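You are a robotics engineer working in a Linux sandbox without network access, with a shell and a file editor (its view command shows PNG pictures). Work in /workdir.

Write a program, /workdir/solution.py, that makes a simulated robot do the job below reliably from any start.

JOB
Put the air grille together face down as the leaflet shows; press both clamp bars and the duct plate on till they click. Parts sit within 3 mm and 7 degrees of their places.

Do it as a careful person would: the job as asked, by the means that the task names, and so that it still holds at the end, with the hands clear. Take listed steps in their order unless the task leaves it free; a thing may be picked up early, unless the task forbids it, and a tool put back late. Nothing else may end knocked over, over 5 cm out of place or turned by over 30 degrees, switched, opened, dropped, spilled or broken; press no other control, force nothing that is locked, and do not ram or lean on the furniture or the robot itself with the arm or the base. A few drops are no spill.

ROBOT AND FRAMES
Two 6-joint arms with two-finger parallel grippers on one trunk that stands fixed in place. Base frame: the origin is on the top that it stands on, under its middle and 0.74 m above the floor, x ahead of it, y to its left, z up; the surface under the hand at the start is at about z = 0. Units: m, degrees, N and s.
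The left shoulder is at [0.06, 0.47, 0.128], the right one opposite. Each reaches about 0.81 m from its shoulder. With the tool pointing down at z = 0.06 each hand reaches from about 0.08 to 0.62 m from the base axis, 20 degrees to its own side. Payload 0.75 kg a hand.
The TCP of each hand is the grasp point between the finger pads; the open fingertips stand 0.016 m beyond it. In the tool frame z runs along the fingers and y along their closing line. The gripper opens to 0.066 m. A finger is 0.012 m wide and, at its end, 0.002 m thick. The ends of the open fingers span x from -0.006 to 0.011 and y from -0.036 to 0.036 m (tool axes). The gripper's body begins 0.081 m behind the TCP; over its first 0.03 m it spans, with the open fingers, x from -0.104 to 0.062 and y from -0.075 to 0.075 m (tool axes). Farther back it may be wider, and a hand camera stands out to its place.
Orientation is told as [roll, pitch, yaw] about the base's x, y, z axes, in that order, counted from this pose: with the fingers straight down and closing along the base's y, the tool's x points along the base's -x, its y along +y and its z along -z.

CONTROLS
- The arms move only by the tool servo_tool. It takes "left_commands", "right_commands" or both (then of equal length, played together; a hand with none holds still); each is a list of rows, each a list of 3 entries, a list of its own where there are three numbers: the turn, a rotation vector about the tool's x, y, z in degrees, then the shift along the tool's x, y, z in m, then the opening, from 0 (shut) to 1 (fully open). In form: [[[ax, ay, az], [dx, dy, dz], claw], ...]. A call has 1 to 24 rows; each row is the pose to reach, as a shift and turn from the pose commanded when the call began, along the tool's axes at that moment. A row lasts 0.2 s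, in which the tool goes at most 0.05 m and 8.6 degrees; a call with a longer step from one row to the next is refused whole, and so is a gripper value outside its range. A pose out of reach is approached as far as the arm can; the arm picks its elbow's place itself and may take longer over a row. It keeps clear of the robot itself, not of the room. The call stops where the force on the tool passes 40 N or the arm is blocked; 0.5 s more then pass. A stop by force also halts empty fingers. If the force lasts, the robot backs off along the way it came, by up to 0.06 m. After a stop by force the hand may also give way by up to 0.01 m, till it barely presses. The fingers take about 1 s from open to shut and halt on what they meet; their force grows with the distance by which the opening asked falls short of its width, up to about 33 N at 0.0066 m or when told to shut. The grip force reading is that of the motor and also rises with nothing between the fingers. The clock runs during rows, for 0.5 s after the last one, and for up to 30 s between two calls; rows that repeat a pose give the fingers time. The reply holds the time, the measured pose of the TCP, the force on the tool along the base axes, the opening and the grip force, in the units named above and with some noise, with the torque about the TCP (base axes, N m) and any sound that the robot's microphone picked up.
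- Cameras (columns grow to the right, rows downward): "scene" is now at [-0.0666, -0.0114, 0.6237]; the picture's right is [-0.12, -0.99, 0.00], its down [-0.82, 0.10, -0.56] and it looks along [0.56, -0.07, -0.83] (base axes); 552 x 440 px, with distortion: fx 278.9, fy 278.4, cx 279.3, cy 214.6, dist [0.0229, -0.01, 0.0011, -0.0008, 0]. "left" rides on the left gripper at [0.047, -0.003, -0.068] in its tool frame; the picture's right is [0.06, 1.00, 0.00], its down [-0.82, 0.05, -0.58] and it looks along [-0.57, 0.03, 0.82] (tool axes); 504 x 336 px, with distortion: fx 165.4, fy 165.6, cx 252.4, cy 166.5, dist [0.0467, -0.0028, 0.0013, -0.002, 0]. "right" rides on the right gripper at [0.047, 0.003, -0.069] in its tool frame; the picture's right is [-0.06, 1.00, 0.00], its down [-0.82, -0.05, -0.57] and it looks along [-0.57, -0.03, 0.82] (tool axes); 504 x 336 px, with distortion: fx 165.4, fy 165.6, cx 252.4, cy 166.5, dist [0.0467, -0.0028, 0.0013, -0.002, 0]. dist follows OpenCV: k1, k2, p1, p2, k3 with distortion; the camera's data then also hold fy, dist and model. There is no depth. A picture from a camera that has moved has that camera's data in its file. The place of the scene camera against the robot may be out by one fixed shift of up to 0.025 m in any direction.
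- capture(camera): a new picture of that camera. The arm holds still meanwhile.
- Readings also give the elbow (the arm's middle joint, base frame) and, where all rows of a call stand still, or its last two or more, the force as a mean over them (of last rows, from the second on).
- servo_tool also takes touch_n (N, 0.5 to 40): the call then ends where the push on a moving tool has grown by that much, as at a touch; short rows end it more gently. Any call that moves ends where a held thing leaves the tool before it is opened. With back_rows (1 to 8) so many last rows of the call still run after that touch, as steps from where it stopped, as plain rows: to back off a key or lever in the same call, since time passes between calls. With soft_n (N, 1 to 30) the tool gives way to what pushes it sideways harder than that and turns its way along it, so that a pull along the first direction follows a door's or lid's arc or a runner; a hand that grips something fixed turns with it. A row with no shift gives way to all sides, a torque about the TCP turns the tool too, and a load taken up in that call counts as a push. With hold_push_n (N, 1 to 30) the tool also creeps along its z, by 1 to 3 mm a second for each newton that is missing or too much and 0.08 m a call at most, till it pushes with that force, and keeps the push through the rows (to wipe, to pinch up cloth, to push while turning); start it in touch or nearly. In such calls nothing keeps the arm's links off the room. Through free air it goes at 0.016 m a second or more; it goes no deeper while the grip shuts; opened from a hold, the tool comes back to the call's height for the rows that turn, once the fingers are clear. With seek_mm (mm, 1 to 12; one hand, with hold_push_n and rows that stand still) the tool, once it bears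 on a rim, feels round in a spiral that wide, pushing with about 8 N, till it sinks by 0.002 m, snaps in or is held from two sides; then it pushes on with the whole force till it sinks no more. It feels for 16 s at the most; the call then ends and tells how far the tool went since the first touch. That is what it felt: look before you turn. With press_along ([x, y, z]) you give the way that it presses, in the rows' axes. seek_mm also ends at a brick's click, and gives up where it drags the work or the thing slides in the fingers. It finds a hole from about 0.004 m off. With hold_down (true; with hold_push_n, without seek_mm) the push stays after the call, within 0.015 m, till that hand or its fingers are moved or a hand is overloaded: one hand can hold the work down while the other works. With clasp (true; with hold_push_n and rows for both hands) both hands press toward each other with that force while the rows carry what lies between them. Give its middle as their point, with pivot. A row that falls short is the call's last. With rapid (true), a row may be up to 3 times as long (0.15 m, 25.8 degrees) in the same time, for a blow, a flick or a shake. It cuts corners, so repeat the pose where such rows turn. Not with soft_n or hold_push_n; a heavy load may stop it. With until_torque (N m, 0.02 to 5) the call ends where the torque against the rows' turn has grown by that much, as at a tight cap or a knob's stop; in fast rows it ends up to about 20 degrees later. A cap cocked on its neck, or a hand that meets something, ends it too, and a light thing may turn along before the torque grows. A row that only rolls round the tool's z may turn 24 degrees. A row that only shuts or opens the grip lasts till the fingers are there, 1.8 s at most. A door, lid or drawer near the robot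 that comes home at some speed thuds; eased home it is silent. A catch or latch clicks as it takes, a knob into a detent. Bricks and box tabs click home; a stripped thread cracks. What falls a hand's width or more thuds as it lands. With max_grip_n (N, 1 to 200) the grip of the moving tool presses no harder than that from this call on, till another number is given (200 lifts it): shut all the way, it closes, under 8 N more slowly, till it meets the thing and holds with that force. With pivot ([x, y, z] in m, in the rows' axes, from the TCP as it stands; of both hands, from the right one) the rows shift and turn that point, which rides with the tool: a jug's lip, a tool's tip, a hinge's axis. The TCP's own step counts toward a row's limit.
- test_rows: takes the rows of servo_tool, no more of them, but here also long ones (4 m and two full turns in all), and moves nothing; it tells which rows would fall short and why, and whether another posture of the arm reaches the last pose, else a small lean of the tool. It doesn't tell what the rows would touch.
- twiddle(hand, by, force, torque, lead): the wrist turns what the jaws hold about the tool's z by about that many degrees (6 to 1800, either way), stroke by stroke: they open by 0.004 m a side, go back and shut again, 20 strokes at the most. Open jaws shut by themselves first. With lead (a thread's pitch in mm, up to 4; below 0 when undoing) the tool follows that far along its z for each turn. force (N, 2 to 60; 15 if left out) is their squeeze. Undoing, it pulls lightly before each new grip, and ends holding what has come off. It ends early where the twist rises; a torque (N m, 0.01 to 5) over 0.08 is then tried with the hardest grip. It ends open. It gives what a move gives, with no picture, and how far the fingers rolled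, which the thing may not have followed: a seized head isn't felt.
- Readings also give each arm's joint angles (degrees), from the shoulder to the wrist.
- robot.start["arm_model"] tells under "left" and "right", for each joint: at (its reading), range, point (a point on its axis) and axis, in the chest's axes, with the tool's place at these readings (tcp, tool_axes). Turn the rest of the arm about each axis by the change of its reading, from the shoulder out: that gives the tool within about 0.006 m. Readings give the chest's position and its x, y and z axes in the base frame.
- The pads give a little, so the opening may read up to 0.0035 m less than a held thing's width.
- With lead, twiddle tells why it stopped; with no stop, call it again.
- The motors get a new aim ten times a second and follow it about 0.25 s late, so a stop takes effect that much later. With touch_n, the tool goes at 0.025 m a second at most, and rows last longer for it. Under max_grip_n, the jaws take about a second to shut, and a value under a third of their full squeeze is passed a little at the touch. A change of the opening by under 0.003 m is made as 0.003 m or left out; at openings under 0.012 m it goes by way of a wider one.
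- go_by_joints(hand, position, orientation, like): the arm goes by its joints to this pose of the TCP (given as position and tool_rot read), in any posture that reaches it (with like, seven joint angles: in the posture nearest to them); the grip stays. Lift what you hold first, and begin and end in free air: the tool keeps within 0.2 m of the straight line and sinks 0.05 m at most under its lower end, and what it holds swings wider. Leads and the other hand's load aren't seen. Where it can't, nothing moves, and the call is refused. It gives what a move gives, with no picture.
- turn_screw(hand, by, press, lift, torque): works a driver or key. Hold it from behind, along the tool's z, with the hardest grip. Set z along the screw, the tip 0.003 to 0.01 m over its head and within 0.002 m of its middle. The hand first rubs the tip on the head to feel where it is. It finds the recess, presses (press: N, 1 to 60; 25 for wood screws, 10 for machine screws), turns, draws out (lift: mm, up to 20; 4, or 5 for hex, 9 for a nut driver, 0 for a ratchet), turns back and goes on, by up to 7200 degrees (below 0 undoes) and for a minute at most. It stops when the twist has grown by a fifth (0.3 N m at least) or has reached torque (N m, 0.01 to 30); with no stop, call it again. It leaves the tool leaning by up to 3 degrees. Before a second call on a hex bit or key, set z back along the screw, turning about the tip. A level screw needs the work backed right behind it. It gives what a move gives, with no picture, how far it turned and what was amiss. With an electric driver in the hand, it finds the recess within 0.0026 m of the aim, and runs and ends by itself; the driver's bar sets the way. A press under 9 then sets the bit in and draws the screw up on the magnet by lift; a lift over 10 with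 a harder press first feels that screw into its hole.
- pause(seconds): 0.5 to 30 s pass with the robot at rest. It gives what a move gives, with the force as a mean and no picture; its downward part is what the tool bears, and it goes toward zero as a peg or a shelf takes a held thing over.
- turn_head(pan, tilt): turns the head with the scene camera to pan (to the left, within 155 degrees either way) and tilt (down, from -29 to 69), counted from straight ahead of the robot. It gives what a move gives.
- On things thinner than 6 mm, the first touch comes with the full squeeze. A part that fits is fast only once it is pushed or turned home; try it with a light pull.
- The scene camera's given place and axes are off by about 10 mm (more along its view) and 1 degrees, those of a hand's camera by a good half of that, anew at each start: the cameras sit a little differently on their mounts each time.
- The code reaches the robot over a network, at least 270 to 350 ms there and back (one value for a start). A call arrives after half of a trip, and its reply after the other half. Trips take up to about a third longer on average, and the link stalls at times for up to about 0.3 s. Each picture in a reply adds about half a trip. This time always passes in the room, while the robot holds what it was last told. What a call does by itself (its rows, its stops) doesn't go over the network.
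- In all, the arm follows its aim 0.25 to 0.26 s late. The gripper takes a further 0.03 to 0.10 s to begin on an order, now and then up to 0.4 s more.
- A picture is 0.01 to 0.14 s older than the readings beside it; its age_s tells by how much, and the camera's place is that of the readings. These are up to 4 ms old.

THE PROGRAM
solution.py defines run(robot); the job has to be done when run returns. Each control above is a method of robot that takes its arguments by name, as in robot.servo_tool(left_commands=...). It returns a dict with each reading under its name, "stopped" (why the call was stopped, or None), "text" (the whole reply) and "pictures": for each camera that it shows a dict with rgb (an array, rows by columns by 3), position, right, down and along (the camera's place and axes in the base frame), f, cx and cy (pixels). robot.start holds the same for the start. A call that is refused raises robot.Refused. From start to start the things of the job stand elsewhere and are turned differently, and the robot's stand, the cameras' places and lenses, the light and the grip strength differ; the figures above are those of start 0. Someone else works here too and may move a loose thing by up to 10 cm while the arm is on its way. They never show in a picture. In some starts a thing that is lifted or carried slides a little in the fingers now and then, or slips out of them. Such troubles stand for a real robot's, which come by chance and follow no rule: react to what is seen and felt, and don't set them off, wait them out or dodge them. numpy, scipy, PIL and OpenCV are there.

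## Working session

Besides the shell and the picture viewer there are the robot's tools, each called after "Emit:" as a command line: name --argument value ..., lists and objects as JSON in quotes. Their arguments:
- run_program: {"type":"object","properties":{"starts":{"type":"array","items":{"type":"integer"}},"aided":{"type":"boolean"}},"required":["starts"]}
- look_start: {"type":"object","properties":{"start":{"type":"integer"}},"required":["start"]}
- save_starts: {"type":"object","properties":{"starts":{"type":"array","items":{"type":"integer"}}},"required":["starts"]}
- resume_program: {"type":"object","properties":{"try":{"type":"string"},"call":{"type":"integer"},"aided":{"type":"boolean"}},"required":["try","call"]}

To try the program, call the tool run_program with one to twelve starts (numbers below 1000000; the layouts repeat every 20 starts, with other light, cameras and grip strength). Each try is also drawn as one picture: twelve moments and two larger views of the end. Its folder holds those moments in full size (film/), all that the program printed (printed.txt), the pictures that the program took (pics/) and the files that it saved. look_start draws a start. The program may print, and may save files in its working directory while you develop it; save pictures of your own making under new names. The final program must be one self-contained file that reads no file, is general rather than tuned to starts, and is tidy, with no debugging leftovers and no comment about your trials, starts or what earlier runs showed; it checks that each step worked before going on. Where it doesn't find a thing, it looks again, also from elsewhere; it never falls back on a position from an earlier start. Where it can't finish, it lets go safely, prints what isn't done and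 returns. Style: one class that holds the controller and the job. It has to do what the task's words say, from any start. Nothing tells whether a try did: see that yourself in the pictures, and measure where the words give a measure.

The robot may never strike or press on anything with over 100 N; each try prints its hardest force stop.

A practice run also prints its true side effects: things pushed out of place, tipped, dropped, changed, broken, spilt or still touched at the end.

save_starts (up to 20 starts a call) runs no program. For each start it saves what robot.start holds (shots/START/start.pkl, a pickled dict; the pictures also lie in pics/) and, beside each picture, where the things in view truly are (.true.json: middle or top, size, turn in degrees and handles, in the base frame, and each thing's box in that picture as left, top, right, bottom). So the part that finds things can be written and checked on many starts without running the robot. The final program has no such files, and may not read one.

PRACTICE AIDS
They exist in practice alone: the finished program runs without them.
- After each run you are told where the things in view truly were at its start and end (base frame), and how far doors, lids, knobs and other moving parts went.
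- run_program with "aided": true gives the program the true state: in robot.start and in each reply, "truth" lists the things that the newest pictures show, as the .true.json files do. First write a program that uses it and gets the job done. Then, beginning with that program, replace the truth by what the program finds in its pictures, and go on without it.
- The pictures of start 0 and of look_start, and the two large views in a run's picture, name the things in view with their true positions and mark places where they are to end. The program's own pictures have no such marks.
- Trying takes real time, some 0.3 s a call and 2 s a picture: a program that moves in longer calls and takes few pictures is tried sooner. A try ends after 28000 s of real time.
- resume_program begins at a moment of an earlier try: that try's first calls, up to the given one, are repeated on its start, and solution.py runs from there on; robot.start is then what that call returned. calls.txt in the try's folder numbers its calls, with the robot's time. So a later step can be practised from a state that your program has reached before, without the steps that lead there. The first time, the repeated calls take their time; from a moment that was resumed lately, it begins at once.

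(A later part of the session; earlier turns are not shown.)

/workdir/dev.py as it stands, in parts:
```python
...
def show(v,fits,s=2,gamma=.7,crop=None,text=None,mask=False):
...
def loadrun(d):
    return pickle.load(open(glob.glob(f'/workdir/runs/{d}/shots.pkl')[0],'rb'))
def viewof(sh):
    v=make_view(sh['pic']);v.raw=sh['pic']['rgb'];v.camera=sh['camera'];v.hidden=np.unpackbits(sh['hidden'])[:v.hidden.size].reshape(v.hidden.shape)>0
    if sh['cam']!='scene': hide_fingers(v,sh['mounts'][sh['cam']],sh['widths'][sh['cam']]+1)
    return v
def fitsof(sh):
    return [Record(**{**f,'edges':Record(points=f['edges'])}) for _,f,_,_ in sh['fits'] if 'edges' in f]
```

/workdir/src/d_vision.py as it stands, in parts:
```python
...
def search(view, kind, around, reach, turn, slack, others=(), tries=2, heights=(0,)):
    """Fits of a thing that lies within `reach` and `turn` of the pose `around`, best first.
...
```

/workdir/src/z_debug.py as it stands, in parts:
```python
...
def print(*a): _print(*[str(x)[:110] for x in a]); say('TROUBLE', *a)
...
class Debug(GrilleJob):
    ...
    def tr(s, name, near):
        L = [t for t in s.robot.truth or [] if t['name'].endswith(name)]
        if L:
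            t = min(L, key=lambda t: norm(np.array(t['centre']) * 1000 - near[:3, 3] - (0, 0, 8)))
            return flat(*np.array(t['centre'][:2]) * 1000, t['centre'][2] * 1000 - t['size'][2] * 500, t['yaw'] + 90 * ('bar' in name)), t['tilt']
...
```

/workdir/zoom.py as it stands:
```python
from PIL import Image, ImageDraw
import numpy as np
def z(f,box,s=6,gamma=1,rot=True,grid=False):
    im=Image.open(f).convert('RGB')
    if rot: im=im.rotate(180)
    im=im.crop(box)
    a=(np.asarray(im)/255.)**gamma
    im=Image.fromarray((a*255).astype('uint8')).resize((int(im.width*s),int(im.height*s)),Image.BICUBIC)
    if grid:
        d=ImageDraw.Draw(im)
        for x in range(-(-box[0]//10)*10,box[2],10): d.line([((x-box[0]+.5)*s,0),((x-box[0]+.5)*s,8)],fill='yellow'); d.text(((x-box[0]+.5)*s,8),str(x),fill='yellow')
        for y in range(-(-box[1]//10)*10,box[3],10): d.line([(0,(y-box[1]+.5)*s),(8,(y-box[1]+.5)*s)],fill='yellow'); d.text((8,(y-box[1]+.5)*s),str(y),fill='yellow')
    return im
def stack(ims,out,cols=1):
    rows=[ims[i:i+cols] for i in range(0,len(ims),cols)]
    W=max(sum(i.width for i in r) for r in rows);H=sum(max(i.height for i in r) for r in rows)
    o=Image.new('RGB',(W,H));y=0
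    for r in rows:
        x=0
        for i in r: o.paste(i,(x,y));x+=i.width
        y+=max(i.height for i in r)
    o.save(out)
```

Emit:
run_program --starts '[22,23,24,25,26,28,29,31,32,33,34,35]' --aided true

```text
start 22: the program ran to its end; ended at 884 s after 482 calls; force stops 0; side effects: none; picture: runs/017_start22/film.png
truly, at the start (base frame, m): grille frame middle [0.29, 0.009, 0.022], turned -78.0 degrees; grille slat middle [0.168, 0.27, 0.019], turned -86.0 degrees; grille slat middle [0.196, 0.272, 0.019], turned -86.0 degrees; grille slat middle [0.224, 0.274, 0.019], turned -86.0 degrees; grille slat middle [0.252, 0.276, 0.019], turned -86.0 degrees; grille slat middle [0.28, 0.277, 0.019], turned -86.0 degrees; grille slat middle [0.308, 0.279, 0.019], turned -86.0 degrees; grille slat middle [0.336, 0.281, 0.019], turned -86.0 degrees; filter cassette middle [0.247, -0.25, 0.021], turned -89.0 degrees; draught shutter middle [0.46, 0.288, 0.028], turned -86.0 degrees; clamp bar middle [0.37, 0.283, 0.014], turned 4.0 degrees; clamp bar middle [0.402, 0.285, 0.014], turned 4.0 degrees; duct plate middle [0.442, -0.247, 0.032], turned -89.0 degrees; grille filter board middle [0.347, -0.249, 0.005], turned -89.0 degrees; air grille leaflet middle [0.628, 0.002, 0.133], turned -89.0 degrees; grille slat board middle [0.323, 0.28, 0.009], turned -86.0 degrees
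truly, at the end (base frame, m): grille frame middle [0.292, 0.011, 0.022], turned -79.0 degrees; draught shutter middle [0.291, 0.011, 0.079], turned -78.0 degrees; duct plate middle [0.292, 0.011, 0.059], turned -79.0 degrees; grille slat board middle [0.323, 0.28, 0.009], turned -86.0 degrees; grille filter board middle [0.347, -0.249, 0.005], turned -89.0 degrees

start 23: the program ran to its end; ended at 851 s after 447 calls; force stops 0; side effects: none; picture: runs/017_start23/film.png
truly, at the start (base frame, m): grille frame middle [0.295, 0.017, 0.022], turned 2.0 degrees; grille slat middle [0.225, 0.27, 0.019], turned -90.0 degrees; grille slat middle [0.253, 0.27, 0.019], turned -90.0 degrees; grille slat middle [0.281, 0.27, 0.019], turned -90.0 degrees; grille slat middle [0.309, 0.27, 0.019], turned -90.0 degrees; grille slat middle [0.337, 0.27, 0.019], turned -90.0 degrees; grille slat middle [0.365, 0.27, 0.019], turned -90.0 degrees; grille slat middle [0.393, 0.27, 0.019], turned -90.0 degrees; filter cassette middle [0.227, -0.236, 0.021], turned -75.0 degrees; draught shutter middle [0.569, 0.324, 0.026], turned 94.0 degrees; clamp bar middle [0.427, 0.27, 0.014], turned 0.0 degrees; clamp bar middle [0.459, 0.27, 0.014], turned 0.0 degrees; duct plate middle [0.487, -0.222, 0.032], turned -90.0 degrees; grille filter board middle [0.392, -0.221, 0.005], turned -90.0 degrees; grille slat board middle [0.38, 0.27, 0.009], turned -90.0 degrees; air grille leaflet middle [0.679, 0.023, 0.133], turned -90.0 degrees
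truly, at the end (base frame, m): grille frame middle [0.298, 0.011, 0.022], turned 3.0 degrees; draught shutter middle [0.298, 0.011, 0.079], turned -177.0 degrees; duct plate middle [0.298, 0.011, 0.059], turned -87.0 degrees; grille slat board middle [0.38, 0.27, 0.009], turned -90.0 degrees; grille filter board middle [0.392, -0.221, 0.005], turned -90.0 degrees

start 24: the program ran to its end; ended at 787 s after 421 calls; force stops 0; side effects: none; picture: runs/017_start24/film.png
truly, at the start (base frame, m): grille frame middle [0.292, -0.018, 0.022], turned -83.0 degrees; grille slat middle [0.166, 0.238, 0.019], turned -89.0 degrees; grille slat middle [0.194, 0.239, 0.019], turned -89.0 degrees; grille slat middle [0.222, 0.239, 0.019], turned -89.0 degrees; grille slat middle [0.25, 0.239, 0.019], turned -89.0 degrees; grille slat middle [0.278, 0.24, 0.019], turned -89.0 degrees; grille slat middle [0.306, 0.24, 0.019], turned -89.0 degrees; grille slat middle [0.334, 0.24, 0.019], turned -89.0 degrees; filter cassette middle [0.198, -0.26, 0.021], turned -23.0 degrees; draught shutter middle [0.481, 0.264, 0.028], turned -170.0 degrees; clamp bar middle [0.368, 0.241, 0.014], turned 1.0 degrees; clamp bar middle [0.4, 0.241, 0.014], turned 1.0 degrees; duct plate middle [0.435, -0.275, 0.032], turned -90.0 degrees; grille slat board middle [0.321, 0.24, 0.009], turned -89.0 degrees; air grille leaflet middle [0.626, -0.03, 0.133], turned -90.0 degrees; grille filter board middle [0.34, -0.275, 0.005], turned -90.0 degrees
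truly, at the end (base frame, m): grille frame middle [0.294, -0.019, 0.022], turned -84.0 degrees; draught shutter middle [0.294, -0.019, 0.079], turned 97.0 degrees; duct plate middle [0.294, -0.019, 0.059], turned -84.0 degrees; grille filter board middle [0.34, -0.275, 0.005], turned -90.0 degrees; grille slat board middle [0.321, 0.24, 0.009], turned -89.0 degrees

start 25: the program ran to its end; ended at 880 s after 480 calls; force stops 0; side effects: none; picture: runs/017_start25/film.png
truly, at the start (base frame, m): grille frame middle [0.285, -0.029, 0.022], turned -90.0 degrees; grille slat middle [0.171, 0.216, 0.019], turned -89.0 degrees; grille slat middle [0.199, 0.217, 0.019], turned -89.0 degrees; grille slat middle [0.227, 0.217, 0.019], turned -89.0 degrees; grille slat middle [0.255, 0.218, 0.019], turned -89.0 degrees; grille slat middle [0.283, 0.219, 0.019], turned -89.0 degrees; grille slat middle [0.311, 0.22, 0.019], turned -89.0 degrees; grille slat middle [0.339, 0.22, 0.019], turned -89.0 degrees; filter cassette middle [0.24, -0.275, 0.021], turned -90.0 degrees; draught shutter middle [0.469, 0.32, 0.028], turned 67.0 degrees; clamp bar middle [0.373, 0.221, 0.014], turned 1.0 degrees; clamp bar middle [0.405, 0.222, 0.014], turned 1.0 degrees; duct plate middle [0.435, -0.275, 0.032], turned -90.0 degrees; grille slat board middle [0.326, 0.22, 0.009], turned -89.0 degrees; grille filter board middle [0.34, -0.275, 0.005], turned -90.0 degrees; air grille leaflet middle [0.626, -0.03, 0.133], turned -90.0 degrees
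truly, at the end (base frame, m): grille frame middle [0.291, -0.031, 0.022], turned -90.0 degrees; draught shutter middle [0.291, -0.03, 0.079], turned -90.0 degrees; duct plate middle [0.291, -0.031, 0.059], turned -91.0 degrees; grille filter board middle [0.34, -0.275, 0.005], turned -90.0 degrees; grille slat board middle [0.326, 0.22, 0.009], turned -89.0 degrees
slat: stopped in row 6 (left hand): the held thing left the tool; the commanded pose is now the measured one
clamp bar: the clamp bar did not go in

start 26: the program ran to its end; ended at 393 s after 187 calls; force stops 0; side effects: none; picture: runs/017_start26/film.png
truly, at the start (base frame, m): grille frame middle [0.38, -0.033, 0.022], turned -170.0 degrees; grille slat middle [0.22, 0.218, 0.019], turned -88.0 degrees; grille slat middle [0.248, 0.219, 0.019], turned -88.0 degrees; grille slat middle [0.276, 0.22, 0.019], turned -88.0 degrees; grille slat middle [0.304, 0.221, 0.019], turned -88.0 degrees; grille slat middle [0.332, 0.221, 0.019], turned -88.0 degrees; grille slat middle [0.36, 0.222, 0.019], turned -88.0 degrees; grille slat middle [0.388, 0.223, 0.019], turned -88.0 degrees; filter cassette middle [0.227, -0.291, 0.021], turned 175.0 degrees; draught shutter middle [0.56, 0.296, 0.027], turned 132.0 degrees; clamp bar middle [0.422, 0.224, 0.014], turned 2.0 degrees; clamp bar middle [0.454, 0.225, 0.014], turned 2.0 degrees; duct plate middle [0.485, -0.275, 0.032], turned -90.0 degrees; grille slat board middle [0.375, 0.223, 0.009], turned -88.0 degrees; grille filter board middle [0.39, -0.275, 0.005], turned -90.0 degrees; air grille leaflet middle [0.676, -0.03, 0.133], turned -90.0 degrees
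truly, at the end (base frame, m): grille frame middle [0.373, -0.033, 0.022], turned 167.0 degrees; grille slat middle [0.27, 0.102, 0.013], turned -87.0 degrees; grille slat middle [0.248, 0.219, 0.019], turned -88.0 degrees; grille slat middle [0.277, 0.22, 0.019], turned -88.0 degrees; grille slat middle [0.304, 0.22, 0.019], turned -88.0 degrees; grille slat middle [0.332, 0.221, 0.019], turned -88.0 degrees; grille slat middle [0.36, 0.222, 0.019], turned -88.0 degrees; grille slat middle [0.388, 0.223, 0.019], turned -88.0 degrees; filter cassette middle [0.227, -0.291, 0.021], turned 175.0 degrees; draught shutter middle [0.56, 0.296, 0.027], turned 132.0 degrees; clamp bar middle [0.422, 0.224, 0.014], turned 2.0 degrees; clamp bar middle [0.454, 0.225, 0.014], turned 2.0 degrees; duct plate middle [0.485, -0.275, 0.032], turned -90.0 degrees; grille filter board middle [0.39, -0.275, 0.005], turned -90.0 degrees; grille slat board middle [0.375, 0.223, 0.009], turned -88.0 degrees; air grille leaflet middle [0.676, -0.03, 0.133], turned -90.0 degrees
slat: the slat did not go in
slat: the slat did not go in
slat: stopped in row 9 (left hand): the held thing left the tool; the commanded pose is now the measured one
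slat: the slat is not where it was
<run_path>.Trouble: a slat could not be fitted

start 28: the program ran to its end; ended at 813 s after 428 calls; force stops 0; side effects: none; picture: runs/017_start28/film.png
truly, at the start (base frame, m): grille frame middle [0.288, -0.016, 0.022], turned 88.0 degrees; grille slat middle [0.167, 0.275, 0.019], turned -97.0 degrees; grille slat middle [0.195, 0.271, 0.019], turned -97.0 degrees; grille slat middle [0.223, 0.268, 0.019], turned -97.0 degrees; grille slat middle [0.251, 0.264, 0.019], turned -97.0 degrees; grille slat middle [0.278, 0.261, 0.019], turned -97.0 degrees; grille slat middle [0.306, 0.257, 0.019], turned -97.0 degrees; grille slat middle [0.334, 0.254, 0.019], turned -97.0 degrees; filter cassette middle [0.19, -0.254, 0.021], turned -75.0 degrees; draught shutter middle [0.504, 0.282, 0.028], turned 100.0 degrees; clamp bar middle [0.368, 0.25, 0.014], turned -7.0 degrees; clamp bar middle [0.427, 0.312, 0.014], turned -12.0 degrees; duct plate middle [0.435, -0.275, 0.032], turned -90.0 degrees; grille slat board middle [0.321, 0.255, 0.009], turned -97.0 degrees; air grille leaflet middle [0.626, -0.03, 0.133], turned -90.0 degrees; grille filter board middle [0.34, -0.275, 0.005], turned -90.0 degrees
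truly, at the end (base frame, m): grille frame middle [0.291, -0.014, 0.022], turned 88.0 degrees; draught shutter middle [0.291, -0.013, 0.079], turned 88.0 degrees; duct plate middle [0.291, -0.014, 0.059], turned -92.0 degrees; grille filter board middle [0.34, -0.275, 0.005], turned -90.0 degrees; grille slat board middle [0.321, 0.255, 0.009], turned -97.0 degrees

start 29: the program did not end by itself; ended at 713 s after 383 calls; force stops 0; side effects: none; picture: runs/017_start29/film.png
truly, at the start (base frame, m): grille frame middle [0.217, 0.023, 0.022], turned -91.0 degrees; grille slat middle [0.113, 0.258, 0.019], turned -85.0 degrees; grille slat middle [0.141, 0.26, 0.019], turned -85.0 degrees; grille slat middle [0.169, 0.263, 0.019], turned -85.0 degrees; grille slat middle [0.197, 0.265, 0.019], turned -85.0 degrees; grille slat middle [0.225, 0.268, 0.019], turned -85.0 degrees; grille slat middle [0.253, 0.27, 0.019], turned -85.0 degrees; grille slat middle [0.281, 0.272, 0.019], turned -85.0 degrees; filter cassette middle [0.14, -0.187, 0.021], turned 171.0 degrees; draught shutter middle [0.429, 0.351, 0.028], turned -89.0 degrees; clamp bar middle [0.315, 0.275, 0.014], turned 5.0 degrees; clamp bar middle [0.422, 0.2, 0.014], turned 161.0 degrees; duct plate middle [0.356, -0.321, 0.032], turned -96.0 degrees; air grille leaflet middle [0.576, 0.02, 0.133], turned -90.0 degrees; grille filter board middle [0.29, -0.225, 0.005], turned -90.0 degrees; grille slat board middle [0.268, 0.271, 0.009], turned -85.0 degrees
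truly, at the end (base frame, m): grille frame middle [0.219, 0.026, 0.022], turned -92.0 degrees; filter cassette middle [0.219, 0.025, 0.046], turned 178.0 degrees; draught shutter middle [0.429, 0.351, 0.028], turned -89.0 degrees; duct plate middle [0.219, 0.026, 0.059], turned -92.0 degrees; grille slat board middle [0.268, 0.271, 0.009], turned -85.0 degrees; grille filter board middle [0.29, -0.225, 0.005], turned -90.0 degrees

start 31: the program ran to its end; ended at 840 s after 450 calls; force stops 0; side effects: none; picture: runs/017_start31/film.png
truly, at the start (base frame, m): grille frame middle [0.33, 0.011, 0.022], turned -92.0 degrees; grille slat middle [0.22, 0.27, 0.019], turned -90.0 degrees; grille slat middle [0.248, 0.27, 0.019], turned -90.0 degrees; grille slat middle [0.276, 0.27, 0.019], turned -90.0 degrees; grille slat middle [0.304, 0.27, 0.019], turned -90.0 degrees; grille slat middle [0.332, 0.269, 0.019], turned -90.0 degrees; grille slat middle [0.36, 0.269, 0.019], turned -90.0 degrees; grille slat middle [0.388, 0.269, 0.019], turned -90.0 degrees; filter cassette middle [0.222, -0.303, 0.021], turned -97.0 degrees; draught shutter middle [0.564, 0.34, 0.026], turned -174.0 degrees; clamp bar middle [0.422, 0.269, 0.014], turned 0.0 degrees; clamp bar middle [0.454, 0.269, 0.014], turned 0.0 degrees; duct plate middle [0.487, -0.274, 0.032], turned -90.0 degrees; grille filter board middle [0.392, -0.273, 0.005], turned -90.0 degrees; grille slat board middle [0.375, 0.269, 0.009], turned -90.0 degrees; air grille leaflet middle [0.679, -0.03, 0.133], turned -90.0 degrees
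truly, at the end (base frame, m): grille frame middle [0.338, 0.009, 0.022], turned -91.0 degrees; draught shutter middle [0.337, 0.01, 0.079], turned 89.0 degrees; duct plate middle [0.338, 0.009, 0.059], turned -91.0 degrees; grille slat board middle [0.375, 0.269, 0.009], turned -90.0 degrees; grille filter board middle [0.392, -0.273, 0.005], turned -90.0 degrees

start 32: the program ran to its end; ended at 935 s after 521 calls; force stops 0; side effects: ag bar0 is still touched; picture: runs/017_start32/film.png
truly, at the start (base frame, m): grille frame middle [0.314, -0.014, 0.022], turned -84.0 degrees; grille slat middle [0.221, 0.246, 0.019], turned -93.0 degrees; grille slat middle [0.249, 0.244, 0.019], turned -93.0 degrees; grille slat middle [0.277, 0.243, 0.019], turned -93.0 degrees; grille slat middle [0.305, 0.242, 0.019], turned -93.0 degrees; grille slat middle [0.333, 0.24, 0.019], turned -93.0 degrees; grille slat middle [0.361, 0.239, 0.019], turned -93.0 degrees; grille slat middle [0.389, 0.238, 0.019], turned -93.0 degrees; filter cassette middle [0.223, -0.299, 0.021], turned -108.0 degrees; draught shutter middle [0.548, 0.252, 0.028], turned 160.0 degrees; clamp bar middle [0.423, 0.256, 0.014], turned -7.0 degrees; clamp bar middle [0.454, 0.235, 0.014], turned -3.0 degrees; duct plate middle [0.446, -0.363, 0.032], turned -86.0 degrees; grille slat board middle [0.376, 0.238, 0.009], turned -93.0 degrees; grille filter board middle [0.39, -0.275, 0.005], turned -90.0 degrees; air grille leaflet middle [0.676, -0.03, 0.133], turned -90.0 degrees
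truly, at the end (base frame, m): grille frame middle [0.318, -0.014, 0.022], turned -86.0 degrees; grille slat middle [0.258, -0.018, 0.014], turned -86.0 degrees; grille slat middle [0.278, -0.018, 0.014], turned -86.0 degrees; grille slat middle [0.297, -0.015, 0.014], turned -86.0 degrees; grille slat middle [0.317, -0.015, 0.014], turned -86.0 degrees; grille slat middle [0.337, -0.012, 0.014], turned -86.0 degrees; grille slat middle [0.358, -0.011, 0.014], turned -86.0 degrees; grille slat middle [0.377, -0.009, 0.014], turned -86.0 degrees; filter cassette middle [0.223, -0.299, 0.021], turned -108.0 degrees; draught shutter middle [0.548, 0.252, 0.028], turned 160.0 degrees; clamp bar middle [0.261, 0.397, 0.206], turned -109.0 degrees; clamp bar middle [0.314, 0.036, 0.029], turned 94.0 degrees; duct plate middle [0.446, -0.363, 0.032], turned -86.0 degrees; grille slat board middle [0.375, 0.238, 0.009], turned -93.0 degrees; grille filter board middle [0.39, -0.275, 0.005], turned -90.0 degrees; air grille leaflet middle [0.676, -0.03, 0.133], turned -90.0 degrees
clamp bar: the clamp bar is not where it was
clamp bar: the clamp bar did not go in
clamp bar: the clamp bar did not go in
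clamp bar: the clamp bar did not click
<run_path>.Trouble: a clamp bar could not be fitted

start 33: the program ran to its end; ended at 761 s after 422 calls; force stops 0; side effects: none; picture: runs/017_start33/film.png
truly, at the start (base frame, m): grille frame middle [0.305, 0.013, 0.022], turned 84.0 degrees; grille slat middle [0.225, 0.27, 0.019], turned -90.0 degrees; grille slat middle [0.253, 0.27, 0.019], turned -90.0 degrees; grille slat middle [0.281, 0.27, 0.019], turned -90.0 degrees; grille slat middle [0.309, 0.27, 0.019], turned -90.0 degrees; grille slat middle [0.337, 0.27, 0.019], turned -90.0 degrees; grille slat middle [0.365, 0.27, 0.019], turned -90.0 degrees; grille slat middle [0.393, 0.27, 0.019], turned -90.0 degrees; filter cassette middle [0.23, -0.31, 0.021], turned -150.0 degrees; draught shutter middle [0.541, 0.338, 0.028], turned -169.0 degrees; clamp bar middle [0.427, 0.27, 0.014], turned 0.0 degrees; clamp bar middle [0.459, 0.27, 0.014], turned 0.0 degrees; duct plate middle [0.48, -0.336, 0.032], turned 172.0 degrees; grille slat board middle [0.38, 0.27, 0.009], turned -90.0 degrees; grille filter board middle [0.386, -0.237, 0.005], turned -91.0 degrees; air grille leaflet middle [0.675, 0.004, 0.133], turned -91.0 degrees
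truly, at the end (base frame, m): grille frame middle [0.309, 0.012, 0.022], turned 84.0 degrees; draught shutter middle [0.31, 0.013, 0.079], turned 84.0 degrees; duct plate middle [0.309, 0.012, 0.059], turned 174.0 degrees; grille slat board middle [0.38, 0.27, 0.009], turned -90.0 degrees; grille filter board middle [0.386, -0.237, 0.005], turned -91.0 degrees

start 34: the program ran to its end; ended at 1031 s after 510 calls; force stops 0; side effects: none; picture: runs/017_start34/film.png
truly, at the start (base frame, m): grille frame middle [0.321, 0.007, 0.022], turned -176.0 degrees; grille slat middle [0.225, 0.27, 0.019], turned -90.0 degrees; grille slat middle [0.253, 0.27, 0.019], turned -90.0 degrees; grille slat middle [0.281, 0.27, 0.019], turned -90.0 degrees; grille slat middle [0.309, 0.27, 0.019], turned -90.0 degrees; grille slat middle [0.337, 0.27, 0.019], turned -90.0 degrees; grille slat middle [0.365, 0.27, 0.019], turned -90.0 degrees; grille slat middle [0.393, 0.27, 0.019], turned -90.0 degrees; filter cassette middle [0.29, -0.225, 0.021], turned -90.0 degrees; draught shutter middle [0.525, 0.361, 0.028], turned 21.0 degrees; clamp bar middle [0.427, 0.27, 0.014], turned 0.0 degrees; clamp bar middle [0.456, 0.257, 0.014], turned 0.0 degrees; duct plate middle [0.485, -0.225, 0.032], turned -90.0 degrees; grille slat board middle [0.38, 0.27, 0.009], turned -90.0 degrees; grille filter board middle [0.39, -0.225, 0.005], turned -90.0 degrees; air grille leaflet middle [0.676, 0.02, 0.133], turned -90.0 degrees
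truly, at the end (base frame, m): grille frame middle [0.328, -0.001, 0.022], turned -175.0 degrees; draught shutter middle [0.327, -0.002, 0.079], turned 4.0 degrees; duct plate middle [0.328, -0.001, 0.059], turned -85.0 degrees; grille slat board middle [0.38, 0.27, 0.009], turned -90.0 degrees; grille filter board middle [0.39, -0.225, 0.005], turned -90.0 degrees
slat: stopped in row 5 (left hand): the held thing left the tool; the commanded pose is now the measured one
slat: the slat did not go in
duct plate: stopped in row 6 (right hand): the held thing left the tool; the commanded pose is now the measure

start 35: the program ran to its end; ended at 879 s after 454 calls; force stops 0; side effects: none; picture: runs/017_start35/film.png
truly, at the start (base frame, m): grille frame middle [0.34, 0.02, 0.022], turned -90.0 degrees; grille slat middle [0.22, 0.27, 0.019], turned -90.0 degrees; grille slat middle [0.248, 0.27, 0.019], turned -90.0 degrees; grille slat middle [0.276, 0.27, 0.019], turned -90.0 degrees; grille slat middle [0.304, 0.27, 0.019], turned -90.0 degrees; grille slat middle [0.332, 0.27, 0.019], turned -90.0 degrees; grille slat middle [0.36, 0.27, 0.019], turned -90.0 degrees; grille slat middle [0.388, 0.27, 0.019], turned -90.0 degrees; filter cassette middle [0.224, -0.291, 0.021], turned -37.0 degrees; draught shutter middle [0.568, 0.308, 0.026], turned -179.0 degrees; clamp bar middle [0.422, 0.27, 0.014], turned 0.0 degrees; clamp bar middle [0.454, 0.269, 0.014], turned 0.0 degrees; duct plate middle [0.514, -0.322, 0.03], turned -5.0 degrees; grille filter board middle [0.39, -0.225, 0.005], turned -90.0 degrees; grille slat board middle [0.375, 0.27, 0.009], turned -90.0 degrees; air grille leaflet middle [0.676, 0.02,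 0.133], turned -90.0 degrees
truly, at the end (base frame, m): grille frame middle [0.344, 0.013, 0.022], turned -90.0 degrees; draught shutter middle [0.344, 0.013, 0.079], turned 90.0 degrees; duct plate middle [0.344, 0.013, 0.059], turned -180.0 degrees; grille slat board middle [0.374, 0.27, 0.009], turned -90.0 degrees; grille filter board middle [0.39, -0.225, 0.005], turned -90.0 degrees
slat: the slat did not go in
```

```bash
cd /workdir; tail -5 runs/017_start29/dev.txt | cut -c1-200; cat runs/017_start29/printed.txt | tail; tail -3 runs/017_start29/calls.txt; ls runs/017_start29; for s in 25 26 34; do echo "== $s"; grep -n -B6 -A7 "left the tool;" runs/017_start$s/dev.txt | grep -v -E "look|TROUBLE" | cut -c1-170; done
```

```text
   search duct plate 1 sc 0.72 seen 633 d [-0.  -0.   0.3  0.   0.4  0.1] []
   CHECK duct plate [-0.  -0.   0.3  0.   0.4  0.1] truth [ 0. -0.  0.] yaw 0 tilt 0
  look 143 left #380 t=698.4 real=641
   search draught shutter 400 sc 0.74 seen 154 d [ 93.5 347.7   9.1   2.3  -0.4 -84.8] [0.68, 0.67]
  look 144 right #383 t=712.0 real=655
381 708.4 s servo_tool
382 712.0 s servo_tool
383 712.3 s capture
calls.txt
dev.txt
film
film.png
pics
printed.txt
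solution.py
== 25
62-   search slat 12 sc 0.86 seen 266 d [-1.1 -0.   0.1 -0.1  0.1  0. ] []
63-PLAN slat 1 lean 10 at [199.5 213.6   9.1   0.    0.   90.6] to [244.  -30.9  89.2]
65-   search slat 6 sc 0.84 seen 282 d [ 0.8 -0.2  1.6 -0.  -0.1  0.1] [0.22]
66-  grip 0 -> 1.8 #61 33.3
67:  #62 servo_tool !! stopped in row 6 (left hand): the held thing left the tool; the commanded pose is now the measured one ['stopped in row 6 (left hand): the held thi
70-   search frame 110 sc 0.74 seen 1345 d [-0.4 -0.9  0.6  0.   0.  -0.7] [0.43, 0.37]
72-   search frame 15 sc 0.79 seen 952 d [ 0.2  0.2 -1.3 -0.1 -0.1 -0.1] [0.42]
73-PLAN slat 1 lean 10 at [200.3 214.    9.    0.    0.   90.7] to [243.3 -30.2  88.5]
75-   search slat 12 sc 0.88 seen 274 d [ 2.5  0.3 -0.4 -0.  -0.  -0.2] []
== 26
133-   search slat 12 sc 0.88 seen 189 d [-8.9 -1.3 -0.8 -0.  -0.1  0.2] [0.8]
134-PLAN slat 0 lean 20 at [225.2 199.5  16.2   0.    0.   92.2] to [354.3 -92.5 166. ]
136-   search slat 6 sc 0.79 seen 289 d [ 0.9  0.9  0.5 -0.  -0.1 -0.2] []
137-  grip 0 -> 1.9 #166 29.9
138:  #168 servo_tool !! stopped in row 9 (left hand): the held thing left the tool; the commanded pose is now the measured one ['stopped in row 9 (left hand): the held t
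141-   search frame 110 sc 0.63 seen 1593 d [ 1.4  0.2  1.1  0.1 -0.1 -0.2] [0.45, 0.44]
143-   search frame 15 sc 0.70 seen 734 d [-2.9  1.7 -2.1  0.1  0.6  0.6] [0.45]
144-PLAN slat 0 lean 20 at [318.1  60.    9.    0.    0.  119.3] to [353.7 -90.4 166.3]
146-   search slat 12 sc 0.09 seen 164 d [ 3.   5.  -1.7 -0.  -0.  -2.7] [0.13, 0.06]
== 34
161-   search slat 12 sc 0.88 seen 226 d [-1.   1.7 -0.7 -0.   0.1 -0.1] [0.65]
162-PLAN slat 4 lean 10 at [340.4 270.3   8.3   0.    0.   90.1] to [ 324.1   27.5 -175.4]
164-   search slat 6 sc 0.85 seen 246 d [ 0.3  0.1  0.8  0.   0.  -0. ] [0.16]
165-  grip 0 -> 1.8 #150 32.3
166:  #151 servo_tool !! stopped in row 5 (left hand): the held thing left the tool; the commanded pose is now the measured one ['stopped in row 5 (left hand): the held t
169-   search frame 110 sc 0.76 seen 1500 d [ 0.6 -0.7 -0.  -0.2 -0.   0.1] [0.51, 0.48]
171-   search frame 15 sc 0.78 seen 1028 d [-1.4  1.4  2.   0.1 -0.  -0.6] []
172-PLAN slat 4 lean 10 at [340.6 271.1   9.    0.    0.   90.2] to [ 323.4   28.2 -176. ]
174-   search slat 12 sc 0.88 seen 278 d [ 1.1  0.1 -1.   0.1  0.1  0.1] []
--
426-   search duct plate 20 sc 0.74 seen 665 d [-3.9  0.9  0.1  0.4 -0.2  0.7] []
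427-PLAN duct plate 10 lean 0 at [ 488.2 -226.8    9.1    0.4   -0.2    0.1] to [332.1  -3.1   5. ]
429-   search duct plate 6 sc 0.72 seen 534 d [ 0.2  0.1  0.4 -0.2 -0.1 -0.3] []
430-  grip 0 -> 2.5 #415 32.8
431:  #417 servo_tool !! stopped in row 6 (right hand): the held thing left the tool; the commanded pose is now the measured one ['stopped in row 6 (right hand): the held
434-   search frame 110 sc 0.59 seen 1501 d [ 0.1  0.6  1.  -0.1 -0.3 -0.3] [0.35, 0.34]
436-   search frame 15 sc 0.72 seen 1028 d [ 0.  -0.1  1.6 -0.3 -0.   0.4] []
437-PLAN duct plate 10 lean 0 at [ 451.1 -138.2    9.     0.     0.     1.6] to [332.2  -2.6   5. ]
439-   search duct plate 20 sc 0.31 seen 579 d [ -0.1 -15.7   1.9   1.    1.2   0.6] [0.3]
```

```bash
cd /workdir; free -m; nproc; for d in runs/017_*; do echo $d $(grep "look" $d/dev.txt | tail -1) $(tail -1 $d/dev.txt | cut -c1-30) $(du -sm $d | cut -f1); done; df -h /workdir | tail -1; dmesg 2>/dev/null | tail -5; cat /sys/fs/cgroup/memory.max /sys/fs/cgroup/memory.peak /sys/fs/cgroup/memory.events 2>/dev/null; ls -la --time-style=full-iso runs/017_start29 runs/017_start22 | cut -c24-
```

```text
               total        used        free      shared  buff/cache   available
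Mem:            3984         368        2907          13         944        3616
Swap:              0           0           0
2
runs/017_start22 look 161 right #480 t=872.0 real=790 END 12 131
runs/017_start23 look 160 right #445 t=838.4 real=758 END 12 128
runs/017_start24 look 150 right #419 t=775.0 real=722 END 12 123
runs/017_start25 look 171 right #478 t=867.5 real=779 END 12 139
runs/017_start26 look 54 scene #187 t=388.0 real=371 END 0 48
runs/017_start28 look 156 right #426 t=799.9 real=750 END 12 129
runs/017_start29 look 144 right #383 t=712.0 real=655 look 144 right #383 t=712.0 40
runs/017_start31 look 156 right #448 t=827.6 real=774 END 12 126
runs/017_start32 look 176 scene #521 t=928.8 real=759 END 8 142
runs/017_start33 look 150 right #420 t=748.9 real=701 END 12 119
runs/017_start34 look 176 right #508 t=1017.9 real=834 END 12 138
runs/017_start35 look 164 right #452 t=866.6 real=754 END 12 130
/dev/vda        252G  4.7G   77G   6% /


nt     4096 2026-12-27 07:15:06.276340617 +0000 .
nt     4096 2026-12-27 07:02:00.400307470 +0000 ..
nt    10466 1970-01-01 00:00:00.000000000 +0000 calls.txt
nt    29982 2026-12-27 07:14:48.480339866 +0000 dev.txt
nt     4096 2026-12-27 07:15:06.236340615 +0000 film
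nt  1403595 1970-01-01 00:00:00.000000000 +0000 film.png
nt    12288 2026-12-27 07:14:46.291198398 +0000 pics
nt        0 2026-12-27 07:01:35.378292313 +0000 printed.txt
nt 88433904 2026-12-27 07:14:48.472339866 +0000 shots.pkl
nt    61372 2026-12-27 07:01:35.035984488 +0000 solution.py



nt    4096 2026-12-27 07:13:27.256336440 +0000 .
nt    4096 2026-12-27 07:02:00.400307470 +0000 ..
nt    8242 1970-01-01 00:00:00.000000000 +0000 calls.txt
nt   26360 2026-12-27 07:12:59.700335278 +0000 dev.txt
nt    4096 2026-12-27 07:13:27.216336439 +0000 film
nt 1392046 1970-01-01 00:00:00.000000000 +0000 film.png
nt   12288 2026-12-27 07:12:59.621600042 +0000 pics
nt       0 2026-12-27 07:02:00.708307483 +0000 printed.txt
nt   61372 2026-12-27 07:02:00.359973141 +0000 solution.py
```

```bash
cd /workdir; cat > tr.py <<'E'
import sys,re
# tr.py run pattern : prints MEASURE/held lines from the PLAN before each matching TROUBLE
for d in sys.argv[2:]:
    L=open(f'runs/{d}/dev.txt').read().split('\n')
    for i,l in enumerate(L):
        if l.startswith('TROUBLE') and re.search(sys.argv[1],l):
            j=max(k for k in range(i) if L[k].startswith('PLAN'))
            print('==',d,L[j][:100]);look=''
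            for m in L[j+1:i+1]:
                if m.startswith('  look'): look=look or m.split()[1]
                elif 'held' in m: print(' ',look,re.sub(r' +',' ',m)[:62],end=' ')
                elif 'MEASURE' in m: print(re.sub(r' +',' ',m).split(' F ')[0][8:]);look=''
                elif 'search' in m and 'frame' not in m: print(' ',look,re.sub(r' +',' ',m)[:90]);look=''
                elif 'TROUBLE' in m: print(m[:80])
E
python tr.py "go in|click" 017_start25 017_start26 017_start32 017_start34 017_start35
```

```text
== 017_start25 PLAN clamp bar 8 lean 15 at [405.7 216.7   8.1   0.    0.  -89.4] to [285.3 -85.   -1.5]
  121  search clamp bar 6 sc 0.74 seen 251 d [-0.6 0.7 0.9 0. 0. 0.1] []
  122  held sc 0.61 seen 153 d [-9.7 -0.6 -2. 0.1 2.1 0.1] spr [2.3   [-2.8 2.5 42.4 -1. 1.8 -0.2] truth [ 4. 3. 32.] yaw 0 tilt 9
  123  held sc 0.59 seen 160 d [ 0.3 -0.1 0.7 -0. -1.5 0.2] spr [0.7  [-0.5 -0.4 22.9 0.1 -1.4 0.2] truth [ 7. 1. 18.] yaw 0 tilt 2
  125  held sc 0.43 seen 159 d [-0.3 -0. -0.9 0. 0.4 -0.2] spr [0.7   [-2.5 1.5 13.4 0.6 0.6 -0.4] truth [ 6. 2. 12.] yaw -1 tilt 6
  127  held sc 0.43 seen 177 d [-0. 0.3 0.2 -0. 0.7 0.3] spr [0.7 0.  [-1.9 0.1 9.6 -0.5 0.6 0.2] truth [ 6. 1. 10.] yaw 0 tilt 8
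TROUBLE clamp bar: the clamp bar did not go in
== 017_start26 PLAN slat 0 lean 20 at [221.  214.3   6.    0.    0.   91.4] to [355.  -90.4 165.9]
  14  search slat 6 sc 0.79 seen 287 d [ 0.9 -0.5 2.4 -0. 0.3 -0. ] []
  15  held sc 0.55 seen 93 d [ 5.6 -0.2 -1.3 0. 1.1 0.1] spr [0.5 0  [ 3.3 -7.9 55.3 -0.4 1.2 -1.1] truth [ 0.2 -7.6 56. ] yaw -1 tilt 1
  16  held sc 0.59 seen 101 d [-0.5 -0.2 0.8 0.1 1. 0.2] spr [0.4 0  [-2.2 -0.9 40.8 0.1 0.9 0.2] truth [-5.5 -0.7 41. ] yaw 0 tilt 1
  18  held sc 0.45 seen 94 d [ 0.8 0.2 -0.8 -0.1 -1.3 -0.2] spr [0.  [ 1.3 -0.3 39.5 -0.2 -1.4 -0.2] truth [-2.6 -0. 41. ] yaw 0 tilt 1
  20  held sc 0.42 seen 90 d [-0.2 0.1 0. -0. 0.2 -0. ] spr [0.5 0.  [ 0.4 -1.3 40.6 -0.6 -0.4 0. ] truth [-3.3 -1.2 43. ] yaw 0 tilt 1
  22  held sc 0.43 seen 90 d [-0.2 -0. 0. -0. 0.2 0. ] spr [0.4 0.8  [-0.6 -1.3 39.9 -0.3 0.1 -0. ] truth [-4.3 -1.5 42. ] yaw 0 tilt 0
  24  held sc 0.33 seen 95 d [-0.2 -0.1 0.1 0. -0.9 0. ] spr [0.3 0  [-1.2 0.6 36.1 0.3 -0.7 -0. ] truth [-4.7 0.5 39. ] yaw 0 tilt 1
  26  held sc 0.54 seen 74 d [ 0.3 0.3 -0.3 -0.1 1.1 -0.6] spr [0.7  [-0.7 0.9 6.7 0.4 1.6 -0.8] truth [-2.8 0.9 18. ] yaw 0 tilt 16
TROUBLE slat: the slat did not go in
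== 017_start26 PLAN slat 0 lean 20 at [223.5 206.4  14.9   0.    0.   91.9] to [355.1 -90.5 166.1]
  32  search slat 6 sc 0.80 seen 235 d [ 2. -0.2 2.2 0. -0.2 0.2] []
  33  held sc 0.51 seen 87 d [ 5. 0. -1.7 -0. -0.4 -0.1] spr [0.5 0  [ 2.5 -11. 54.5 -0.5 -0.6 -1. ] truth [ -2.3 -10.2 54. ] yaw 0 tilt 3
  34  held sc 0.53 seen 88 d [ 0.1 -0. 0.2 -0. -0.1 0. ] spr [0.3 0  [-3.3 -3.9 43.9 -0.3 -0.3 0.6] truth [-8.9 -3.6 43. ] yaw 1 tilt 2
  36  held sc 0.46 seen 90 d [-0.6 -0.1 0.7 0.1 1. 0.1] spr [0.4 0.  [-0.4 -0.3 42.1 -0.1 0.8 0.2] truth [-4.7 0.5 42. ] yaw 1 tilt 1
  38  held sc 0.29 seen 91 d [ 0.5 -0. -0.6 0. -0.8 0.2] spr [0.3 0  [ 0.7 1.4 39.1 -0. -0.7 0.4] truth [-5.2 2.4 40. ] yaw 1 tilt 0
  40  held sc 0.50 seen 69 d [-0.1 0.3 -0.4 -0.1 0.3 -0.5] spr [0.7  [ 0.3 0.7 6.8 0.3 0.5 -0.6] truth [-3.8 0.7 18. ] yaw 0 tilt 16
TROUBLE slat: the slat did not go in
== 017_start32 PLAN clamp bar 8 lean 20 at [428.2 258.8   5.7   0.    0.   83.7] to [325.3 -62.9   3.9]
  122  search clamp bar 6 sc 0.74 seen 236 d [-1.8 0.3 2.8 0. 0.1 0.1] []
  123  held sc 0.55 seen 180 d [ 0.3 -0.3 0.3 0.1 0.2 -0.2] spr [0.3  [11.7 14.2 48.8 1.8 0.7 0.7] truth [10.9 13.9 50. ] yaw 1 tilt 2
  124  held sc 0.62 seen 178 d [ 0.2 -0.1 0.2 -0. -0.1 -0.2] spr [0.  [ 2.4 7.8 22.9 0.3 -0.4 1.1] truth [ 2.4 8.6 23. ] yaw 2 tilt 0
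  126  held sc 0.59 seen 178 d [-0.2 -0.1 -0.2 -0.1 0.3 0.1] spr [0.  [ 1.9 8.8 24.4 0.6 0.7 1.8] truth [ 1.4 8.7 25. ] yaw 2 tilt 1
  128  held sc 0.64 seen 180 d [ 0.2 -0. 0.1 -0. -0.5 -0.1] spr [0.3  [ 3.9 7.1 20.6 0.7 -0.2 1.3] truth [ 3.3 7.5 21. ] yaw 2 tilt 1
  130  held sc 0.66 seen 180 d [ 0.3 0.2 -0. 0.1 -0.8 0.1] spr [0.3   [ 2.2 6. 17.8 0.9 -0.5 1.3] truth [ 1.2 6.7 18. ] yaw 2 tilt 1
  132  held sc 0.71 seen 171 d [-0.3 0.1 0.1 -0.1 0.1 0.1] spr [0.3   [0.4 6.6 9.5 1.1 0.9 1.2] truth [ 0.2 6.8 11. ] yaw 2 tilt 1
  134  held sc 0.73 seen 168 d [ 0. -0. 0.2 0. 0. -0.1] spr [0.3 0.5  [1.1 6.3 8.2 0.2 0.1 1.4] truth [0.2 6.8 9. ] yaw 2 tilt 0
TROUBLE clamp bar: the clamp bar did not go in
== 017_start32 PLAN clamp bar 8 lean 20 at [427.3 256.3   7.3   0.    0.   84.1] to [325.2 -62.7   4. ]
  140  search clamp bar 6 sc 0.75 seen 233 d [-0.5 -0.3 1. -0. 0. -0.2] []
  141  held sc 0.57 seen 183 d [ 0.3 -0.1 0.6 0.1 -0. 0.2] spr [0.3   [11.2 15.4 49.2 1.8 0.9 0.9] truth [10. 15. 50.] yaw 1 tilt 2
  142  held sc 0.60 seen 181 d [ 0.2 -0.2 -0.4 0. 0.1 -0.1] spr [0.3  [ 2. 5.6 21.3 0.2 -0.2 0.8] truth [ 1.1 5.7 22. ] yaw 1 tilt 1
  144  held sc 0.61 seen 179 d [-0.1 0. 0. -0. 0.1 0. ] spr [0.3 0.5  [-0.2 6.7 21.1 0.6 0.5 1.1] truth [-0.8 6.9 22. ] yaw 1 tilt 1
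  146  held sc 0.62 seen 181 d [ 0.3 -0.1 -0.4 0.1 -0.2 -0.1] spr [0  [ 0.7 6.6 17.8 0.9 -0.3 0.8] truth [ 0.2 6.8 19. ] yaw 1 tilt 1
  148  held sc 0.62 seen 181 d [ 0.1 0.1 0.1 -0.1 -0.1 0. ] spr [0.3  [-0.3 7. 18.3 0.8 0. 0.9] truth [-0.8 6.9 19. ] yaw 1 tilt 1
  150  held sc 0.69 seen 172 d [-0.6 0.1 0.4 0.1 0.7 -0.1] spr [0.4   [-0.1 5.4 12.8 0.5 0.6 1. ] truth [-0.8 5.9 13. ] yaw 1 tilt 1
  152  held sc 0.77 seen 162 d [ 0.1 0.2 0.2 -0. -0.2 0.3] spr [0.4   [ 1.4 4.1 7.2 -0.5 -0.9 1.4] truth [1.1 4.7 8. ] yaw 2 tilt 1
TROUBLE clamp bar: the clamp bar did not go in
== 017_start32 PLAN clamp bar 8 lean 20 at [428.4 255.    6.4   0.    0.   83.6] to [325.4 -62.8   3.9]
  158  search clamp bar 6 sc 0.76 seen 236 d [-0.9 0.2 2.3 -0. 0.1 0. ] [0.57]
  159  held sc 0.56 seen 180 d [-0.1 -0.3 0.6 0.1 0.3 -0.1] spr [0.3  [13.4 16.3 49.1 1.6 1.1 1.6] truth [13.1 15.7 50. ] yaw 2 tilt 2
  160  held sc 0.57 seen 177 d [ 0.7 -0.4 -0.4 0.1 -0.5 -0.3] spr [0  [ 7.3 10.2 21.4 1.3 -0.2 2.3] truth [ 5.6 10.4 23. ] yaw 3 tilt 1
  162  held sc 0.62 seen 177 d [-0.5 0.2 0.8 -0.1 0.3 0.1] spr [0.3   [ 5.1 8.1 24.4 0.4 0.7 2.3] truth [ 4.4 8.5 25. ] yaw 3 tilt 1
  164  held sc 0.55 seen 179 d [ 0.2 -0.1 -0.3 0.1 -0.2 -0.1] spr [0  [ 7.3 7.2 21.7 0.4 0.1 1.9] truth [ 6.3 7.3 22. ] yaw 2 tilt 0
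  166  held sc 0.59 seen 180 d [-0. 0.3 -0.4 -0.1 0.3 0.3] spr [0.3   [ 6.8 9. 19.3 0.9 0.5 2.5] truth [ 5.5 9.4 21. ] yaw 3 tilt 1
  168  held sc 0.59 seen 180 d [ 0. 0. 0.4 0.1 -0.5 0. ] spr [0.3 0.  [ 8. 7.9 18.4 0.4 -0.5 2.2] truth [ 6.4 8.3 19. ] yaw 2 tilt 0
  170  held sc 0.44 seen 161 d [ 0.3 -0.7 0.1 0. 0. -0.8] spr [0.3 0  [ 7.9 8. 4. 0.6 -0.1 1.7] truth [ 6.5 9.3 10. ] yaw 3 tilt 8
TROUBLE clamp bar: the clamp bar did not click
== 017_start34 PLAN slat 4 lean 10 at [340.5 272.2   8.    0.    0.   90.2] to [ 323.4   28.2 -176. ]
  63  search slat 6 sc 0.85 seen 305 d [ 0.6 0.1 0.9 0.1 0.2 -0.1] [0.18]
  64  held sc 0.63 seen 121 d [ 4.2 -0. -0.6 -0.1 1.5 0.1] spr [2.3  [-6. -1.4 58.8 -0.3 1.1 -0.4] truth [-10.5 -1.3 59. ] yaw 0 tilt 1
  65  held sc 0.65 seen 147 d [-0.1 -0. 0.4 0. -0. 0. ] spr [0.7 0.  [ 0.6 -1.4 43.6 -0.2 -0.1 0.1] truth [-3.5 -1.8 43. ] yaw 0 tilt 2
  67  held sc 0.63 seen 147 d [-0. 0. 0. 0. 0. 0.] spr [0.7 0.7 0.5  [ 0.3 -0.4 42.6 -0.3 -0.2 0. ] truth [-3.5 -0.8 43. ] yaw 0 tilt 2
  69  held sc 0.52 seen 147 d [-0. 0. 0.1 -0. 0.3 -0. ] spr [0.7 0.  [-0.1 0. 38.2 0.1 0.2 -0.2] truth [-4.4 0.3 39. ] yaw 0 tilt 1
  71  held sc 0.68 seen 151 d [ 0.1 -0.3 -0.6 -0.1 0.5 0.4] spr [0.  [-1.4 0.5 6.7 0.4 0.8 -0.1] truth [-5.4 0.3 18. ] yaw 0 tilt 16
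TROUBLE slat: the slat did not go in
== 017_start35 PLAN slat 2 lean 10 at [280.3 270.5   7.3   0.    0.  -89.3] to [324.1  19.1 -88.5]
  37  search slat 6 sc 0.86 seen 303 d [ 0. 0. 1. -0.1 -0. 0. ] [0.19]
  38  held sc 0.88 seen 115 d [-4.3 0.2 -0.8 0. -1.8 -0.4] spr [2.2  [ 4.3 -1.6 56.7 -0.6 -1.4 -0.9] truth [ 7. -3. 57.] yaw 0 tilt 1
  39  held sc 0.89 seen 119 d [ 0. -0. 0. 0. 0. 0.] spr [0.7 0.7 0.  [-2.6 -0.6 41.4 -0.3 0.7 -0.1] truth [ 1. -2. 42.] yaw 1 tilt 3
  41  held sc 0.89 seen 117 d [-0. 0. -0. 0. -0. -0.] spr [0.7 0.7   [ 0.3 0.7 43.2 0.3 -0.4 0. ] truth [ 4. -1. 44.] yaw 1 tilt 2
  43  held sc 0.76 seen 125 d [-0. 0.1 -0.2 0.1 0. 0.3] spr [0.7 0.  [-0.5 -0.5 38. -0.1 0. 0. ] truth [ 3. -2. 40.] yaw 1 tilt 0
  45  held sc 0.72 seen 162 d [ 0. 0.4 0.1 0. -0.9 0.6] spr [0.7 0.  [ 1.3 1.2 6.5 0.8 -1.9 0.7] truth [ 4. -1. 18.] yaw 0 tilt 16
TROUBLE slat: the slat did not go in
```

```bash
cd /workdir; cat > u3.py <<'E'
from dev import *
ims=[]
for r,ids in eval(sys.argv[1]):
    S=loadrun(r)
    for i in ids: ims.append(show(viewof(S[i]),[] if 'raw' in sys.argv else fitsof(S[i]),s=float(sys.argv[3]),gamma=.8,crop=eval(sys.argv[4]),text=f'{r} {i}'))
stack(ims,'v/a.png',int(sys.argv[2]))
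E
python u3.py "[('017_start26',(17,27)),('017_start34',(66,72)),('017_start35',(40,46)),('017_start32',(125,135)),('017_start25',(124,))]" 3 2 "(100,60,400,290)" raw
```

```text
(no output)
```

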